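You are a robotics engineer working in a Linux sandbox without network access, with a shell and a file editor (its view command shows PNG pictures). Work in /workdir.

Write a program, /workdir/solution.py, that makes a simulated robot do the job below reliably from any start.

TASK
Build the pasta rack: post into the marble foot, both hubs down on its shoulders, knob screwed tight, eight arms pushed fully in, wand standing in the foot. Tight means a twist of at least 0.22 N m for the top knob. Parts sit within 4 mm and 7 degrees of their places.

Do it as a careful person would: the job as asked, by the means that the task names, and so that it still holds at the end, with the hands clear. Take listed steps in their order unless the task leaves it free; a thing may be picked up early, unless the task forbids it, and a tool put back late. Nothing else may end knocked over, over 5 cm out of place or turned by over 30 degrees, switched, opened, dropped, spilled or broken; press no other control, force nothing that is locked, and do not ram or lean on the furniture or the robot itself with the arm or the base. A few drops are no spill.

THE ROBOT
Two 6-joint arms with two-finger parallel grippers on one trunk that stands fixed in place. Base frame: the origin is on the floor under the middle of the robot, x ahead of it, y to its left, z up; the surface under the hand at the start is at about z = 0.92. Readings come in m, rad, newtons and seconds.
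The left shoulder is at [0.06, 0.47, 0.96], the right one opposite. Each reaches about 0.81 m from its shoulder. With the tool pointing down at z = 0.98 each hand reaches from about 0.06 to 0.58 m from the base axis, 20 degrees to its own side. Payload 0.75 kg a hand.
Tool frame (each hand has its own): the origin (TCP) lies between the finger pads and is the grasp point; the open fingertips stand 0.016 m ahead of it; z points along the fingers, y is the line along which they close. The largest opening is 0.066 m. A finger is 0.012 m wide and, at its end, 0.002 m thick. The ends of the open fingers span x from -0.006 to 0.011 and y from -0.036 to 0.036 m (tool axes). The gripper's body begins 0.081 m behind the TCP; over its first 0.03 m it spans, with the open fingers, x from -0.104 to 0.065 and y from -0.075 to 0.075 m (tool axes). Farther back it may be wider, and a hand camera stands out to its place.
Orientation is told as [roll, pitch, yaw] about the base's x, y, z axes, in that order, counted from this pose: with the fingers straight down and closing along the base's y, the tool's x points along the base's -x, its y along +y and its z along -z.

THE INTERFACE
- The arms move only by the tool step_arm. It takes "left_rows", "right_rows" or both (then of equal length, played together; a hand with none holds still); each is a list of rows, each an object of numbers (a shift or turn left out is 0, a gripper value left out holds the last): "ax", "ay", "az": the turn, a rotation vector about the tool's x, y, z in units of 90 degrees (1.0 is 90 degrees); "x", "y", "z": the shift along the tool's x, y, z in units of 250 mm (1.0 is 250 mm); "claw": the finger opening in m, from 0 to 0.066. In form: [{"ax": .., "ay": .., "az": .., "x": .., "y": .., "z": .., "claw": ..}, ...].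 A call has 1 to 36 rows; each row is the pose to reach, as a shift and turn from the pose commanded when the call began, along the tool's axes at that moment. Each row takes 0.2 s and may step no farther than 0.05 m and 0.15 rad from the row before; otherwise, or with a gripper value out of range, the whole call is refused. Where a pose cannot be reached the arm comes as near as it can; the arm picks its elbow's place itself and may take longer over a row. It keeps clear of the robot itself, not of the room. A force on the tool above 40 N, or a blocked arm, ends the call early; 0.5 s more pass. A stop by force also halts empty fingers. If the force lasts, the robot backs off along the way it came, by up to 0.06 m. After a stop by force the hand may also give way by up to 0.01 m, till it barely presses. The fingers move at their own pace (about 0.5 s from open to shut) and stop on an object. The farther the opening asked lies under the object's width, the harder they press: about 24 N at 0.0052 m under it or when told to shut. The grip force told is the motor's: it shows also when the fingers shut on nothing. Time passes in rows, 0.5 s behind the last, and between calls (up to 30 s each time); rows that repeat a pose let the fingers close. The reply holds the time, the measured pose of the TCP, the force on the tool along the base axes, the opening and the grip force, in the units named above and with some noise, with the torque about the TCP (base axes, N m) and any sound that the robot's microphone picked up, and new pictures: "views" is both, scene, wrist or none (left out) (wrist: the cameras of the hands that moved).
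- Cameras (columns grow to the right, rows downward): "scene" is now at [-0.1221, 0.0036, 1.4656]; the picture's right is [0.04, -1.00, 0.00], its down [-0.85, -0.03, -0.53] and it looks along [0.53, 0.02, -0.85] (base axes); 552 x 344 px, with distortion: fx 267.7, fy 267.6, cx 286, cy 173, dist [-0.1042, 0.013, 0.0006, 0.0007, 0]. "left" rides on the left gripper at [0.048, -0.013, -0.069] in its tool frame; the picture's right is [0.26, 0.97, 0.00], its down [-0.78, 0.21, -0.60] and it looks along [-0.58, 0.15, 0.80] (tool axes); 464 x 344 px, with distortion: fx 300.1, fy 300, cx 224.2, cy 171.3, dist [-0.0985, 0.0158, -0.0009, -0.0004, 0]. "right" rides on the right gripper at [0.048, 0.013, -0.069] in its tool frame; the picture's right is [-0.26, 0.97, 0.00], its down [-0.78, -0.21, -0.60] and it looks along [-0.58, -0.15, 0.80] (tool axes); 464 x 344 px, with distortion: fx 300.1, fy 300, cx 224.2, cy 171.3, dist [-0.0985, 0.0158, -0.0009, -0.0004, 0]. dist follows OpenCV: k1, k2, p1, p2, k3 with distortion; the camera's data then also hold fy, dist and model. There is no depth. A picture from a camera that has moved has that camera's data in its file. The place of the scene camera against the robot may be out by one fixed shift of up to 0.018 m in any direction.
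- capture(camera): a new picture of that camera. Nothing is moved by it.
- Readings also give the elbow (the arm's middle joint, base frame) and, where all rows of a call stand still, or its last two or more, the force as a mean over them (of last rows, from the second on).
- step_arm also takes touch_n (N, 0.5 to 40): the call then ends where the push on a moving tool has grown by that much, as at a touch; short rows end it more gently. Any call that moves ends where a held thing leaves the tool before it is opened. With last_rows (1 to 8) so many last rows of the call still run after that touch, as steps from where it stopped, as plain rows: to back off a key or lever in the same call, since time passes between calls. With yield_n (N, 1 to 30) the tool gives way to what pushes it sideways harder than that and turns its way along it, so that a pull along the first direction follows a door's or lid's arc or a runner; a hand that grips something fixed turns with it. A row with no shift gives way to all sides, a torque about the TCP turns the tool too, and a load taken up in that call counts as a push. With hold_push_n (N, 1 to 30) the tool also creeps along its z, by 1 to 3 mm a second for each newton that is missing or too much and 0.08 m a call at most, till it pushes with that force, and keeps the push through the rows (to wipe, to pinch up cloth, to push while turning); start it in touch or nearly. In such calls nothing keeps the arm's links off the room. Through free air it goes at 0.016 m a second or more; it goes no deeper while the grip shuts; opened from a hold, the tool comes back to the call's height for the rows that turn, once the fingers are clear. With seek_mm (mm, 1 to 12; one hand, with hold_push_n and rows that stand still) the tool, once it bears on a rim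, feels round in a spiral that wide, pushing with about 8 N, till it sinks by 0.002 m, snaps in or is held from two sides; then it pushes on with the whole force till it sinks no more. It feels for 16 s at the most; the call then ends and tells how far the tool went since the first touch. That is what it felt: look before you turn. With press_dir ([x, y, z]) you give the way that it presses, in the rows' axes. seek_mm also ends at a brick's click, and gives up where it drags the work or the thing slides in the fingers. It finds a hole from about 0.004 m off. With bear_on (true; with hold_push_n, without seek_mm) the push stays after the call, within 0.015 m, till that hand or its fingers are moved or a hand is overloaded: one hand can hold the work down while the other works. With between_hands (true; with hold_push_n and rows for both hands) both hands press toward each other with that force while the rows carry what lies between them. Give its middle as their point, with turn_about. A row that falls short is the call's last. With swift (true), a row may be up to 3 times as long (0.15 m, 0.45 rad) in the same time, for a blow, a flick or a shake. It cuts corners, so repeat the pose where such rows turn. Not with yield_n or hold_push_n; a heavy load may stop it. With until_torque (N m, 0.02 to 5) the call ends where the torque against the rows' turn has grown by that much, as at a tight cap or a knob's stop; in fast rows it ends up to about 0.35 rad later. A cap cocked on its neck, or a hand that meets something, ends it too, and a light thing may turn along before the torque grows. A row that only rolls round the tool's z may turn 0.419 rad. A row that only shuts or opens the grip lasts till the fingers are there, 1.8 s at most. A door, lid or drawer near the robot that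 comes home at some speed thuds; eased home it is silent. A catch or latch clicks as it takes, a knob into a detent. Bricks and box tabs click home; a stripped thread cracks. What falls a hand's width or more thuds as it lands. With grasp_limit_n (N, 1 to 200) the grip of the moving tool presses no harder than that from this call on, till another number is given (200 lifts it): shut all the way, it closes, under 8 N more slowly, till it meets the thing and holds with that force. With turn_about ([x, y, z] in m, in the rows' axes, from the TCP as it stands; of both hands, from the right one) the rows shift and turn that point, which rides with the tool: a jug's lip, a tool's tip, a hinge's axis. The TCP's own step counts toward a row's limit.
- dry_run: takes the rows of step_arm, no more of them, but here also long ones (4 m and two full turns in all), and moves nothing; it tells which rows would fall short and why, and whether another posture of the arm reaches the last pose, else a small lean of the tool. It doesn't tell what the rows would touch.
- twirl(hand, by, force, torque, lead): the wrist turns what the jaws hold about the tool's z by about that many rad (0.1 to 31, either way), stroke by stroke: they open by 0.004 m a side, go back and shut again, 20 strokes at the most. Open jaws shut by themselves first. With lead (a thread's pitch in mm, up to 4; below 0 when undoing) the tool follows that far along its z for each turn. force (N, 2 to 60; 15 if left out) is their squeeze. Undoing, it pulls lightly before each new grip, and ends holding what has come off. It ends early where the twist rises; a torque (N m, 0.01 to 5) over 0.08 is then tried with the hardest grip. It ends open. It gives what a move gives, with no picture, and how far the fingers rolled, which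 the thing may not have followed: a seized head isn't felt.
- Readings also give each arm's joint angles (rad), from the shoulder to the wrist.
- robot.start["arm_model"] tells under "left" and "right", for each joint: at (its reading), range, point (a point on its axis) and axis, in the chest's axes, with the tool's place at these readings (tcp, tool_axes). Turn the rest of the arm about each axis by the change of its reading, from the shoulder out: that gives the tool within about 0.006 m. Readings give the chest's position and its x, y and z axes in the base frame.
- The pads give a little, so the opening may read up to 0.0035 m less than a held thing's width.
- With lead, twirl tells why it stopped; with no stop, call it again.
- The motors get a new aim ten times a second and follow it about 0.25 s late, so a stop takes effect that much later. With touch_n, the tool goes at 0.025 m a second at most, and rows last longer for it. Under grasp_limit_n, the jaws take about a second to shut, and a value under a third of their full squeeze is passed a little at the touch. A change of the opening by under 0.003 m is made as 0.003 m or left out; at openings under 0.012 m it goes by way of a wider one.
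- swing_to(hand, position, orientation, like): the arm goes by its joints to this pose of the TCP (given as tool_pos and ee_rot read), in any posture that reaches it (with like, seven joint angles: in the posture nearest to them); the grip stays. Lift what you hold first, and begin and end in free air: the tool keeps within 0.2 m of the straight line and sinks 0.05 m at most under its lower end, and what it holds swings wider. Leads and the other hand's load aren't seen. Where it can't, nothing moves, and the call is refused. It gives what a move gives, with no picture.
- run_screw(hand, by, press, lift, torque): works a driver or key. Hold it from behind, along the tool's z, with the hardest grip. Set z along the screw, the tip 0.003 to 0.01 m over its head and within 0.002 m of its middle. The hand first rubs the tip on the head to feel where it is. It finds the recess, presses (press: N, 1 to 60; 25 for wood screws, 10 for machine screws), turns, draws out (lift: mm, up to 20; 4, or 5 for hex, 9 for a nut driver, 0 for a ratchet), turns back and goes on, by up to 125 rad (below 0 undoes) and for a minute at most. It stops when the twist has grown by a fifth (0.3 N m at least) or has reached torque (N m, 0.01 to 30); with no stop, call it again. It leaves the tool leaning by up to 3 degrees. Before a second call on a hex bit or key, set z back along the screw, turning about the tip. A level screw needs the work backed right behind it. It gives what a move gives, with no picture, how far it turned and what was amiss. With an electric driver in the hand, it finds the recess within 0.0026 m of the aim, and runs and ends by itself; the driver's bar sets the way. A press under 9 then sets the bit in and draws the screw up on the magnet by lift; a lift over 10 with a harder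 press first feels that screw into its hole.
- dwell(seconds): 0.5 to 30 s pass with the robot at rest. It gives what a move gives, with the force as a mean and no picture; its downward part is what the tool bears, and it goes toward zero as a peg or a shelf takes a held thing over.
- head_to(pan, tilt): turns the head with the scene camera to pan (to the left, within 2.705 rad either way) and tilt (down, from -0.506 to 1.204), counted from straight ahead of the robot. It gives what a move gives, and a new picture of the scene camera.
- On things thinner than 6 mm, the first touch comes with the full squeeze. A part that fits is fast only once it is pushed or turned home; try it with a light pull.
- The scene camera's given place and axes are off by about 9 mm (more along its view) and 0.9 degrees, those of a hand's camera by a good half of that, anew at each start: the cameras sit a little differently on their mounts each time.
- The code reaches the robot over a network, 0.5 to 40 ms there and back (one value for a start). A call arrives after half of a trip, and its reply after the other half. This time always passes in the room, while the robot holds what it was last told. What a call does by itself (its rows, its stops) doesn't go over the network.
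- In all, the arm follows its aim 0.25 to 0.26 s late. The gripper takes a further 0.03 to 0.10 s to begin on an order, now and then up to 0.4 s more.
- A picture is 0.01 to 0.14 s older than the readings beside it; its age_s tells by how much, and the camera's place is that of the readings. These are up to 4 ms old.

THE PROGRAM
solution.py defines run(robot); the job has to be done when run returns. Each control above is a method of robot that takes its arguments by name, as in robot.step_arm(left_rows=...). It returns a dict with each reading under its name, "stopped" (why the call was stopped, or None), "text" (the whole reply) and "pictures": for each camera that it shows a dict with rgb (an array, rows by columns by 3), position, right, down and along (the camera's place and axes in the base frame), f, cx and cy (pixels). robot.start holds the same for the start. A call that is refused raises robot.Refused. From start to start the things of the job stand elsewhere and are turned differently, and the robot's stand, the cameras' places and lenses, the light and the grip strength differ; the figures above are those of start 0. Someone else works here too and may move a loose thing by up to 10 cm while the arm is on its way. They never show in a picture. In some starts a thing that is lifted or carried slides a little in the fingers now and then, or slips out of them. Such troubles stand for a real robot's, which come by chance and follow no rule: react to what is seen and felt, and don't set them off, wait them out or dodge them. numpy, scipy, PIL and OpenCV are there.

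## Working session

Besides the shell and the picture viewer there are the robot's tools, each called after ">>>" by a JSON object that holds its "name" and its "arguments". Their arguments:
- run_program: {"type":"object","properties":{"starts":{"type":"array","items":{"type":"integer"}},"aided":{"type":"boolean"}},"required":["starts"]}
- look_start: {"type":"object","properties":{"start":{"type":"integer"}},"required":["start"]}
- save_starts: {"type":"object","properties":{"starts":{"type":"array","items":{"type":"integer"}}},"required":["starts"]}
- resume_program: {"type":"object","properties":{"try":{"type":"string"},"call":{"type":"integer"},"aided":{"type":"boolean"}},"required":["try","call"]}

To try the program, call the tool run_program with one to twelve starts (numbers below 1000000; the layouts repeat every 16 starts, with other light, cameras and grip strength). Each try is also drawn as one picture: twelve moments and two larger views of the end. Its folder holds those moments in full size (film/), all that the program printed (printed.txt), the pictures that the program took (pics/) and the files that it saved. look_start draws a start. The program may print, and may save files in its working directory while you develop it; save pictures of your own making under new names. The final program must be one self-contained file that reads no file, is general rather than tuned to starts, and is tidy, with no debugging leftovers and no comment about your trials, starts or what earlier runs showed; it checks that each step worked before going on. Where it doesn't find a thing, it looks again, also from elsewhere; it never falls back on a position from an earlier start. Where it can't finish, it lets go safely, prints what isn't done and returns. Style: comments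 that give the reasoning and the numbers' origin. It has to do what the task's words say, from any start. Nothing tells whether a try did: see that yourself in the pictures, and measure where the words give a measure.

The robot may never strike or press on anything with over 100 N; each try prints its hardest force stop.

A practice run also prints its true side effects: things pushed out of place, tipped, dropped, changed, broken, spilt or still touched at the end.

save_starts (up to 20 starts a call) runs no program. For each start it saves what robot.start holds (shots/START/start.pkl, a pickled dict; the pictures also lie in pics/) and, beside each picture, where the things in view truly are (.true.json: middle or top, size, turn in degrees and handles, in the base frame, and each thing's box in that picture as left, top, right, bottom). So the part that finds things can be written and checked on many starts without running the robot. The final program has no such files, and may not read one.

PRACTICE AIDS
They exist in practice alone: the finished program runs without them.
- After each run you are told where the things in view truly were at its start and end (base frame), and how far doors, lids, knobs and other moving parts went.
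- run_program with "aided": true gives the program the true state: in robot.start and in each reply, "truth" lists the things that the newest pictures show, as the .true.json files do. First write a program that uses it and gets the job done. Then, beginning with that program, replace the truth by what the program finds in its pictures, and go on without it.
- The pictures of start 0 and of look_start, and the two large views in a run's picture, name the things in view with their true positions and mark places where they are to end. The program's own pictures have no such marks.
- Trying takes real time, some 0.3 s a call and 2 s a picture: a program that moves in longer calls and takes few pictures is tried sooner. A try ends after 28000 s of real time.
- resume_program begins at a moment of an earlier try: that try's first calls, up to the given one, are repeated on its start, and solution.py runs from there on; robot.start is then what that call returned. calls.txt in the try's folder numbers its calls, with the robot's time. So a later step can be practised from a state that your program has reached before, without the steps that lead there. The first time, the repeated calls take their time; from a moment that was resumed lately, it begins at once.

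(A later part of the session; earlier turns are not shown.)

```bash
cd /workdir && ls -la . src tmp runs && cat src/a_math.py && cat tmp/kin.py
```

```text
.:
total 44
drwxr-xr-x  8 agent agent 4096 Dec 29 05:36 .
drwxr-xr-x 22 root  root  4096 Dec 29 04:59 ..
drwxr-xr-x  2 agent agent 4096 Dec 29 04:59 pics
drwxr-xr-x  7 agent agent 4096 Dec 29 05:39 runs
drwxr-xr-x 18 agent agent 4096 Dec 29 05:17 shots
-rw-r--r--  1 agent agent 4484 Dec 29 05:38 solution.py
drwxr-xr-x  2 agent agent 4096 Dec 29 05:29 src
drwxr-xr-x  3 agent agent 4096 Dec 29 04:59 start0
drwxr-xr-x  3 agent agent 4096 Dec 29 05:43 tmp

runs:
total 28
drwxr-xr-x 7 agent agent 4096 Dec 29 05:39 .
drwxr-xr-x 8 agent agent 4096 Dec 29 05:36 ..
drwxr-xr-x 3 agent agent 4096 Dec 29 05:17 002_start1
drwxr-xr-x 4 agent agent 4096 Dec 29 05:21 003_start0
drwxr-xr-x 4 agent agent 4096 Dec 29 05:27 004_start0
drwxr-xr-x 4 agent agent 4096 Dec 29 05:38 005_start0
drwxr-xr-x 4 agent agent 4096 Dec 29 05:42 006_start0

src:
total 12
drwxr-xr-x 2 agent agent 4096 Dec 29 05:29 .
drwxr-xr-x 8 agent agent 4096 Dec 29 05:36 ..
-rw-r--r-- 1 agent agent 1824 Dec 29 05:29 a_math.py

tmp:
total 434152
drwxr-xr-x 3 agent agent      4096 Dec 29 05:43 .
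drwxr-xr-x 8 agent agent      4096 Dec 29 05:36 ..
drwxr-xr-x 2 agent agent      4096 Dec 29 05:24 __pycache__
-rw-r--r-- 1 agent agent       873 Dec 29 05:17 a.py
-rw-r--r-- 1 agent agent   2627559 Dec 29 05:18 all0.png
-rw-r--r-- 1 agent agent   2522782 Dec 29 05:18 all1.png
-rw-r--r-- 1 agent agent 235470580 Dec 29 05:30 b0.pkl
-rw-r--r-- 1 agent agent 199667030 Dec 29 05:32 b1.pkl
-rw-r--r-- 1 agent agent       932 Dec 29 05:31 b2.py
-rw-r--r-- 1 agent agent      7595 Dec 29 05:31 bundle.py
-rw-r--r-- 1 agent agent      2367 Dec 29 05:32 em.py
-rw-r--r-- 1 agent agent      2032 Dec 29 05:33 em2.py
-rw-r--r-- 1 agent agent      2768 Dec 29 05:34 em3.py
-rw-r--r-- 1 agent agent      2945 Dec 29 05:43 fing.py
-rw-r--r-- 1 agent agent      1224 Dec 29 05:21 geo.py
-rw-r--r-- 1 agent agent      1725 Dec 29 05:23 kin.py
-rw-r--r-- 1 agent agent   1858148 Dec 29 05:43 s1.png
-rw-r--r-- 1 agent agent   2350127 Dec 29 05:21 s2.png
-rw-r--r-- 1 agent agent       650 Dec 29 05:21 sheet.py
-rw-r--r-- 1 agent agent      5365 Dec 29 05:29 vis0.py
import cv2
import numpy as np
from scipy.spatial.transform import Rotation

MM = 0.001
DEG = np.pi / 180
UP = np.array([0.0, 0.0, 1.0])


# ---------------------------------------------------------------------------------------------
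# Poses: 4 x 4 matrices. A "twist" is [shift, rotation vector] in the pose's own axes.
# ---------------------------------------------------------------------------------------------

def rot_x(a):
    c, s = np.cos(a), np.sin(a)
    return np.array([[1, 0, 0], [0, c, -s], [0, s, c]])


def rot_y(a):
    c, s = np.cos(a), np.sin(a)
    return np.array([[c, 0, s], [0, 1, 0], [-s, 0, c]])


def rot_z(a):
    c, s = np.cos(a), np.sin(a)
    return np.array([[c, -s, 0], [s, c, 0], [0, 0, 1]])


def rot_exp(vector):
    return cv2.Rodrigues(np.array(vector, float))[0]


def rot_log(matrix):
    return Rotation.from_matrix(matrix).as_rotvec()


def pose(position=(0, 0, 0), rotation=None):
    T = np.eye(4)
    T[:3, 3] = position
    if rotation is not None:
        T[:3, :3] = rotation
    return T


def inverse(T):
    return pose(-T[:3, :3].T @ T[:3, 3], T[:3, :3].T)


def carry(T, points):
    return np.asarray(points, float) @ T[:3, :3].T + T[:3, 3]


def shifted(T, shift):
    """T moved by a shift that is given in the outer frame."""
    return pose(T[:3, 3] + shift, T[:3, :3])


def twisted(T, twist):
    return T @ pose(twist[:3], rot_exp(twist[3:]))


def twist_between(A, B):
    D = inverse(A) @ B
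    return np.r_[D[:3, 3], rot_log(D[:3, :3])]


def norm(v):
    return float(np.linalg.norm(v))


def unit(v):
    v = np.asarray(v, float)
    return v / np.maximum(np.linalg.norm(v, axis=-1, keepdims=True), 1e-12)


def wrap(angle, period=2 * np.pi):
    return (angle + period / 2) % period - period / 2


def heading(v):
    return float(np.arctan2(v[1], v[0]))
import numpy as np
from scipy.spatial.transform import Rotation as Rot
R0=np.diag([-1.,1,-1])
J=[0,1,3,4,5,6]
def rx(a): c,s=np.cos(a),np.sin(a); return np.array([[1,0,0],[0,c,-s],[0,s,c]])
def ry(a): c,s=np.cos(a),np.sin(a); return np.array([[c,0,s],[0,1,0],[-s,0,c]])
def rz(a): c,s=np.cos(a),np.sin(a); return np.array([[c,-s,0],[s,c,0],[0,0,1]])
def fk(h,q,full=False):
    s=-1 if h=='left' else 1
    p=np.array([0.06,-0.47*s,0.96]); R=rz(s*q[0]); ax=[np.array([0,0,s*1.]),R[:,1]]; pts=[p,p]
    R=R@ry(q[1]); p=p+R@[0.059549,0,0.3]; ax.append(R[:,1]); pts.append(p)
    R=R@ry(q[2]); p=p+R@[0,0,0.3]; ax.append(s*R[:,2]); pts.append(p)
    R=R@rz(s*q[3]); ax.append(R[:,1]); pts.append(p)
    R=R@ry(q[4]); ax.append(s*R[:,2]); pts.append(p)
    R=R@rz(s*q[5]); p=p+R@[0,0,0.1997]
    return (p,R,np.array(ax),np.array(pts)) if full else (p,R)
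def pose(r,h):
    return np.array(r[h+'_tool_pos']), Rot.from_euler('xyz',r[h+'_ee_rot']).as_matrix()@R0
LO=np.array([-3.05,-1.81,0.25,-3.05,-1.83,-3.05]); HI=np.array([3.05,1.22,3.1,3.05,2.19,3.05])
def ik(h,p,R):
    s=-1 if h=='left' else 1
    w=p-0.1997*R[:,2]-[0.06,-0.47*s,0.96]
    a=np.arctan2(w[1],w[0]); r=np.hypot(w[0],w[1]); d=np.hypot(r,w[2]); l1=np.hypot(0.059549,0.3); l2=0.3
    c=(d*d-l1*l1-l2*l2)/(2*l1*l2)
    if abs(c)>1: return []
    b=np.arccos(c); up=np.arctan2(r,w[2])-np.arctan2(l2*np.sin(b),l1+l2*np.cos(b)); o=np.arctan2(0.059549,0.3)
    q2=up-o; q3=b+o
    M=(rz(a)@ry(q2+q3)).T@R
    out=[]
    for g in(1,-1):
        q5=g*np.arccos(np.clip(M[2,2],-1,1)); q4=np.arctan2(g*M[1,2],g*M[0,2]); q6=np.arctan2(g*M[2,1],-g*M[2,0])
        q=np.array([s*a,q2,q3,s*q4,q5,s*q6])
        if (q>LO).all() and (q<HI).all(): out.append(q)
    return out
```

```bash
cd /workdir && cat tmp/vis0.py && cat tmp/bundle.py
```

```text
import sys; sys.path.insert(0,'/workdir/src')
from a_math import *
class View:
    def __init__(s,pic):
        s.pic=pic; s.raw=pic['rgb']
        s.rgb=cv2.GaussianBlur(pic['rgb'].astype(np.float32),(0,0),0.6)
        s.h,s.w=s.rgb.shape[:2]
        s.f=np.array([pic['f'],pic['fy']]); s.c=np.array([pic['cx'],pic['cy']]); s.dist=np.array(pic['dist'],float)
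        u,_,v=np.linalg.svd(np.array([pic['right'],pic['down'],pic['along']]).T)
        s.told=pose(pic['position'],u@v)
        s.free=np.ones((s.h,s.w),np.uint8)
    def project(s,X):
        x=X[...,:2]/np.maximum(X[...,2:],1e-3); k1,k2,p1,p2=s.dist[:4]
        a,b=x[...,0],x[...,1]; r2=a*a+b*b; g=1+k1*r2+k2*r2*r2
        return np.stack([a*g+2*p1*a*b+p2*(r2+2*a*a),b*g+p1*(r2+2*b*b)+2*p2*a*b],-1)*s.f+s.c
    def rays(s,uv):
        K=np.array([[s.f[0],0,s.c[0]],[0,s.f[1],s.c[1]],[0,0,1]])
        x=cv2.undistortPointsIter(np.array(uv,float).reshape(-1,1,2),K,s.dist,None,None,(3,20,1e-8))[:,0]
        return np.c_[x,np.ones(len(x))]
    def sample(s,uv,img=None):
        uv=uv.astype(np.float32)
        return cv2.remap(s.rgb if img is None else img,uv[...,0],uv[...,1],cv2.INTER_CUBIC,borderMode=cv2.BORDER_REPLICATE)
    def usable(s,uv):
        i=np.round(uv).astype(int); ok=(i[:,0]>2)&(i[:,0]<s.w-3)&(i[:,1]>2)&(i[:,1]<s.h-3)
        ok[ok]=s.free[i[ok,1],i[ok,0]]>0
        return ok
    def edges(s,uv,n,W,gam=1.0):
        t=np.c_[-n[:,1],n[:,0]]; d=np.arange(-W-1,W+1.01,0.5)
        G=uv[:,None]+d[None,:,None]*n[:,None]
        I=sum(s.sample(G+k*t[:,None]) for k in(-1,0,1))/3
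        g=np.linalg.norm(I[:,2:]-I[:,:-2],axis=2); d=d[1:-1]
        pk=(g[:,1:-1]>=g[:,:-2])&(g[:,1:-1]>g[:,2:])
        sc=pk*np.sqrt(g[:,1:-1])*np.exp(-0.5*(d[1:-1]/(0.8*W))**2)
        i=sc.argmax(1)+1; r=np.arange(len(i))
        if gam!=1.0:
            I=(np.maximum(I,0)/128)**gam; g2=np.linalg.norm(I[:,2:]-I[:,:-2],axis=2)
            i2=np.clip(i[:,None]+[-1,0,1],1,g.shape[1]-2); i=i2[r,g2[r[:,None],i2].argmax(1)]
        else: g2=g
        a,b,c=g2[r,i-1],g2[r,i],g2[r,i+1]
        off=d[i]+0.5*np.clip(0.5*(a-c)/np.minimum(a-2*b+c,-1e-9),-1,1)
        return off,g[r,i]*(sc.max(1)>0)
class Shape:
    def __init__(s): s.P=[];s.T=[];s.boxes=[];s.rods=[];s.lathes=[]
    def line(s,a,b,n):
        a,b=np.array(a,float),np.array(b,float)
        t=(np.arange(n)+0.5)/n*0.9+0.05
        s.P.append(a+t[:,None]*(b-a)); s.T.append(np.tile(unit(b-a),(n,1)))
    def square(s,T,w,n):
        c=carry(T,np.array([[1,1,0],[-1,1,0],[-1,-1,0],[1,-1,0]])*w/2)
        for i in range(4): s.line(c[i-1],c[i],n)
    def ring(s,T,r,n=16):
        a=np.arange(n)*2*np.pi/n
        s.P.append(carry(T,np.c_[r*np.cos(a),r*np.sin(a),0*a])); s.T.append(np.c_[-np.sin(a),np.cos(a),0*a]@T[:3,:3].T)
    def block(s,w,z0,z1,nw,nz,yaw=0,ends=(0,1)):
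        R=rot_z(yaw)
        for e in ends: s.square(pose((0,0,(z0,z1)[e]),R),w,nw)
        for x,y in((1,1),(1,-1),(-1,1),(-1,-1)): s.line(R@[x*w/2,y*w/2,z0],R@[x*w/2,y*w/2,z1],nz)
        s.boxes.append((pose((0,0,(z0+z1)/2),R),np.array([w,w,z1-z0])/2))
    def lathe(s,prof,ns):
        for (r0,z0),(r1,z1),n in zip(prof,prof[1:],ns):
            for t in (np.arange(n)+0.5)/n: s.lathes.append((r0+t*(r1-r0),z0+t*(z1-z0),(r1-r0)/(z1-z0)))
    def outline(s,eye):
        P,T=list(s.P),list(s.T)
        if s.lathes:
            r,z,k=np.array(s.lathes).T; rho=np.hypot(*eye[:2]); a0=heading(eye)
            c=(r+k*(eye[2]-z))/rho
            for sg in(1,-1):
                a=a0+sg*np.arccos(np.clip(c,-1,1)); p=np.c_[r*np.cos(a),r*np.sin(a),z]
                p[np.abs(c)>=0.98]=np.nan
                P.append(p); T.append(unit(np.c_[k*np.cos(a),k*np.sin(a),1+0*k]))
        return np.vstack(P),np.vstack(T)
def hidden(X,solids):
    out=np.zeros(len(X),bool)
    for T,sh in solids:
        for B,half in sh.boxes:
            M=inverse(T@B); o=M[:3,3]; d=X@M[:3,:3].T; d=np.where(np.abs(d)<1e-9,1e-9,d); h=half-0.3*MM
            t0,t1=(-h-o)/d,(h-o)/d
            a,b=np.minimum(t0,t1).max(1),np.maximum(t0,t1).min(1)
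            out|=(a<b)&(a<1)&(b>0)
        for r,z0,z1 in sh.rods:
            M=inverse(T); o=M[:3,3]; d=X@M[:3,:3].T; d=np.where(np.abs(d)<1e-9,1e-9,d)
            A=(d[:,:2]**2).sum(1); Bq=d[:,:2]@o[:2]; D=Bq**2-A*(o[:2]@o[:2]-(r-0.3*MM)**2); q=np.sqrt(np.maximum(D,0))
            t0,t1=(z0+0.3*MM-o[2])/d[:,2],(z1-0.3*MM-o[2])/d[:,2]
            a,b=np.maximum((-Bq-q)/A,np.minimum(t0,t1)),np.minimum((-Bq+q)/A,np.maximum(t0,t1))
            out|=(D>0)&(a<b)&(a<1)&(b>0)
    return out
def visible(view,T,sh,solids):
    """T: shape in camera frame -> index, uv, normals"""
    P,Tn=sh.outline(inverse(T)[:3,3]); X=carry(T,P)
    ok=np.isfinite(X).all(1); X[~ok]=[0,0,-1]
    ok&=(X[:,2]>0.02)&(np.abs(X[:,:2]).max(1)<1.2*X[:,2])
    uv=view.project(X); ok&=view.usable(np.where(ok[:,None],uv,0)); ok[ok]=~hidden(X[ok],solids)
    idx=np.flatnonzero(ok); X=X[idx]; uv=uv[idx]
    t=view.project(X+1e-4*Tn[idx]@T[:3,:3].T)-uv; t=unit(t)
    return idx,X,uv,np.c_[t[:,1],-t[:,0]]
def uncrowded(uv,n,gap=3.0):
    d=uv[None]-uv[:,None]; dn=np.abs((d*n[:,None]).sum(2)); dt=np.abs(d[...,0]*n[:,None,1]-d[...,1]*n[:,None,0])
    return ~((dn>0.35+0.15*dt)&(dn<gap)&(dt<6)&(np.abs(n@n.T)>0.95)).any(1)
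def pixjac(view,X,n):
    uv=view.project(X)
    return np.stack([((view.project(X+1e-5*e)-uv)*n).sum(1)/1e-5 for e in np.eye(3)],1)
import sys; sys.path.insert(0,'/workdir/tmp')
from vis0 import *
from kin import pose as tpose, J as JI
import pickle, json
DIM=dict(sock=19.,wx=55.,wy=-55.,wr=5.,ty=30.,ph=21.,dh=14.,hr=6.,hz=15.,ten=18.,tl=28.,ml=218.,mid=20.,sl=288.,top=13.,topl=316.,stud=3.,ar=5.5,al=140.,foot=150.,footh=35.,hub=64.,hubh=30.,main=26.,L=328.)
def shapes(D):
    d={k:v*MM for k,v in D.items()}; S={}
    s=S['marble foot']=Shape(); s.block(d['foot'],0,d['footh'],14,3); s.square(pose((0,0,d['footh'])),d['sock'],4); s.ring(pose((d['wx'],d['wy'],d['footh'])),d['wr'],10)
    for n,k in(('pale hub','ph'),('dark hub','dh')):
        s=S[n]=Shape(); s.block(d['hub'],0,d['hubh'],8,4); s.square(pose((0,0,d['hubh'])),d[k],4)
        for i in range(4): s.ring(pose()@pose(rotation=rot_z(i*np.pi/2))@pose((d['hub']/2,0,d['hz']),rot_y(np.pi/2)),d['hr'],10)
    s=S['rack post']=Shape(); s.block(d['ten'],0,d['tl'],3,4,ends=(0,)); s.block(d['main'],d['tl'],d['ml'],3,16); s.block(d['mid'],d['ml'],d['sl'],3,8,ends=(1,)); s.block(d['top'],d['sl'],d['topl'],2,4,yaw=D["ty"]*DEG,ends=(1,))
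    s.lathe([(d['stud'],d['topl']),(d['stud'],d['L'])],[3]); s.ring(pose((0,0,d['L'])),d['stud'],8); s.rods.append((d['stud'],d['topl'],d['L']))
    s=S['rack arm']=Shape(); s.lathe([(d['ar'],-d['al']/2+.004),(d['ar'],d['al']/2-.004)],[8]); s.rods.append((d['ar'],-d['al']/2,d['al']/2))
    for e in(-1,1): s.ring(pose((0,0,e*d['al']/2)),d['ar']-.001,8)
    return S
def place(t):
    c=np.array(t['centre']); y=t['yaw']*DEG
    if t['name']=='rack post': R=rot_z(y)@rot_y(np.pi/2); return pose([c[0],c[1],0.933]-0.164*R[:,2],R)
    if t['name']=='rack arm': return pose([c[0],c[1],0.9412],rot_z(y)@rot_y(np.pi/2))
    return pose([c[0],c[1],0.92],rot_z(y))
def fingermask(v,h):
    pts={'left':[[(0,84),(142,86),(142,122),(28,344),(0,344)],[(330,134),(464,235),(464,344),(345,344),(314,162)]],
         'right':[[(121,130),(138,160),(106,344),(0,344),(0,203)],[(317,80),(464,97),(464,344),(426,344),(317,120)]]}[h]
    for p in pts: cv2.fillPoly(v.free,[np.array(p,np.int32)],0)
    v.free=cv2.erode(v.free,np.ones((5,5),np.uint8))
def gather(v,C,objs,S):
    Ci=inverse(C); sol=[(Ci@T,S[n]) for n,T in objs]; out=[]
    for k,(T,sh) in enumerate(sol):
        idx,X,uv,n=visible(v,T,sh,sol)
        out.append((np.full(len(idx),k),idx,X,uv,n))
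    k,idx,X,uv,n=[np.concatenate(a) for a in zip(*out)]
    m=uncrowded(uv,n)
    return k[m],idx[m],X[m],uv[m],n[m]
def coarse(v,C,objs,S,W=50):
    k,idx,X,uv,n=gather(v,C,objs,S)
    m=np.array([objs[i][0]!='rack arm' or j%3==0 for i,j in zip(k,idx)]); uv,n=uv[m],n[m]
    im=cv2.GaussianBlur(v.rgb,(0,0),1.3); gx,gy=cv2.Sobel(im,-1,1,0)/8,cv2.Sobel(im,-1,0,1)/8
    G=np.zeros((8,v.h+400,v.w+400),np.float32)
    for b in range(8):
        a=b*np.pi/8; g=np.linalg.norm(gx*np.cos(a)+gy*np.sin(a),axis=2); o=np.linalg.norm(-gx*np.sin(a)+gy*np.cos(a),axis=2); g=np.maximum(g-o,0)
        G[b,200:-200,200:-200]=g/(g+6)*v.free
    bi=np.round(np.arctan2(n[:,1],n[:,0])/(np.pi/8)).astype(int)%8; best=(0,)
    c=uv.mean(0)
    for roll in np.arange(-6,6.1,1)*DEG:
      for sc in(0.96,1,1.04):
        u=np.round((uv-c)@rot_z(roll)[:2,:2].T*sc+c).astype(int)+200; A=np.zeros((2*W+1,2*W+1),np.float32)
        for (x,y),b in zip(u,bi): A+=G[b,y-W:y+W+1,x-W:x+W+1]
        if A.max()>best[0]:
            y,x=np.unravel_index(A.argmax(),A.shape); best=(A.max(),u-200+[x-W,y-W])
    X=X[m]; tgt=best[1]; Tc=np.eye(4)
    for it in range(4):
        Y=carry(Tc,X); Js=[];rs=[]
        for e in np.eye(2):
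            Jx=pixjac(v,Y,np.tile(e,(len(Y),1))); Js.append(np.c_[Jx,np.cross(Y,Jx)]); rs.append((tgt-v.project(Y))@e)
        Jm=np.vstack(Js); d=np.linalg.solve(Jm.T@Jm+np.diag([1e6]*3+[0]*3),Jm.T@np.hstack(rs)); Tc=pose(d[:3],rot_exp(d[3:]))@Tc
    return C@inverse(Tc)
GAM=1.0
def measure(v,C,objs,S,W):
    k,idx,X,uv,n=gather(v,C,objs,S); off,g=v.edges(uv,n,W,GAM)
    w=np.maximum(1-(off/(0.9*W))**2,0)**2*g/(g+15)/(1+(off/(0.25*W))**2); Jx=pixjac(v,X,n)
    return k,idx,X,uv,n,off,w,Jx
def refine(v,C,objs,S,Ws=(8,8,6,6,4,4,3,3,2,2)):
    for W in Ws:
        k,idx,X,uv,n,off,w,Jx=measure(v,C,objs,S,W); Jm=-np.c_[Jx,np.cross(X,Jx)]
        d=np.linalg.solve(Jm.T@(w[:,None]*Jm)+np.diag([1e4]*3+[100]*3),Jm.T@(w*off)); C=twisted(C,d)
    return C,np.mean((np.abs(off)<0.7)&(w>0.1)),len(off)
def show(v,C,objs,S,sc=2):
    k,idx,X,uv,n,off,w,Jx=measure(v,C,objs,S,2)
    im=cv2.resize(v.raw[...,::-1],None,fx=sc,fy=sc,interpolation=cv2.INTER_CUBIC)
    for p,a,o in zip(uv,n,off):
        t=np.array([-a[1],a[0]]); A,B=[np.round((((p+e*t*1.2)+.5)*sc-.5)*16).astype(int) for e in(-1,1)]
        cv2.line(im,tuple(map(int,A)),tuple(map(int,B)),(0,255,0) if abs(o)<.7 else (255,0,255),1,cv2.LINE_AA,4)
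    return im
def load(runs,start):
    T=json.load(open(f'/workdir/shots/{start}/pics/000_scene.true.json'))['things']
    objs=[(t['name'],place(t)) for t in T if t['name'] in('marble foot','pale hub','dark hub','rack post','rack arm')]
    V=[]
    for run in runs:
        for l in pickle.load(open(f'/workdir/runs/{run}/log.pkl','rb')):
            h=l['h']
            if h not in l['r'].get('pictures',{}) or l['r'][h+'_gripper_width']<0.064: continue
            v=View(l['r']['pictures'][h]); fingermask(v,h); v.hand=h; v.r={k:x for k,x in l['r'].items() if k!='pictures'}; v.qc=l.get('q'); V.append(v)
    return objs,V
def bundle(V,objs,D,free,its=6):
    for it in range(its):
        S=shapes(D); keys=list(free); Sd=[shapes({**D,k:D[k]+0.01}) for k in keys]
        no=len(objs); N=4*no+len(keys); H=np.zeros((N,N)); b=np.zeros(N); back=[]
        for v in V:
            k,idx,X,uv,n,off,w,Jx=measure(v,v.C,objs,S,3 if it<its//2 else 2); Jc=-np.c_[Jx,np.cross(X,Jx)]; Jo=np.zeros((len(k),N)); Jw=Jx@v.C[:3,:3].T; Pw=carry(v.C,X)
            for i,(nm,T) in enumerate(objs):
                m=k==i
                if not m.any(): continue
                Jo[m,4*i:4*i+3]=Jw[m]; Jo[m,4*i+3]=np.cross(Pw[m]-T[:3,3],Jw[m])[:,2]
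                eye=carry(inverse(T),v.C[:3,3]); P0=S[nm].outline(eye)[0][idx[m]]
                for j,sd in enumerate(Sd): Jo[m,4*no+j]=(((sd[nm].outline(eye)[0][idx[m]]-P0)@T[:3,:3].T)*Jw[m]).sum(1)/0.01
            Jo=np.nan_to_num(Jo)
            A=Jc.T@(w[:,None]*Jc)+np.diag([1e3]*3+[10]*3); B=Jc.T@(w[:,None]*Jo); Ai=np.linalg.inv(A); g=Jc.T@(w*off)
            H+=Jo.T@(w[:,None]*Jo)-B.T@Ai@B; b+=Jo.T@(w*off)-B.T@Ai@g; back.append((Ai,B,g)); v.H=A; v.q=np.mean((np.abs(off)<0.7)&(w>0.1))
        for i,(nm,T) in enumerate(objs):
            if it==0 and not hasattr(bundle,'T0'): pass
            T0=V[0].objs0[i][1]; e=np.r_[T0[:3,3]-T[:3,3],rot_log(T0[:3,:3]@T[:3,:3].T)[2]]; W=np.diag([1/1e-4**2]*2+[1/(1e-3 if nm=='rack arm' else 1e-5)**2,1/(0.5*DEG)**2])
            H[4*i:4*i+4,4*i:4*i+4]+=W; b[4*i:4*i+4]+=W@e
        H[4*no:,4*no:]+=np.eye(len(keys))*0.03
        d=np.linalg.solve(H,b)
        for v,(Ai,B,g) in zip(V,back): v.C=twisted(v.C,Ai@(g-B@d))
        objs=[(nm,pose(T[:3,3]+d[4*i:4*i+3],rot_z(d[4*i+3])@T[:3,:3])) for i,(nm,T) in enumerate(objs)]
        for j,k in enumerate(keys): D[k]+=d[4*no+j]
    return objs,D
if __name__=='__main__':
    objs,V=load(['003_start0','004_start0'],0); S=shapes(DIM); keep=[]
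    for i,v in enumerate(V):
        if len(gather(v,v.told,objs,S)[0])<40: continue
        C=coarse(v,v.told,objs,S); v.C,q,n=refine(v,C,objs,S); t=twist_between(v.told,v.C); v.objs0=objs
        print(i,v.hand[0],round(q,2),n,np.round(t[:3]*1000),np.round(t[3:]/DEG,1),end=' | ' if i%2 else '\n')
        v.q=q; keep.append(v)
    pickle.dump((objs,keep),open('/workdir/tmp/b0.pkl','wb'))
```

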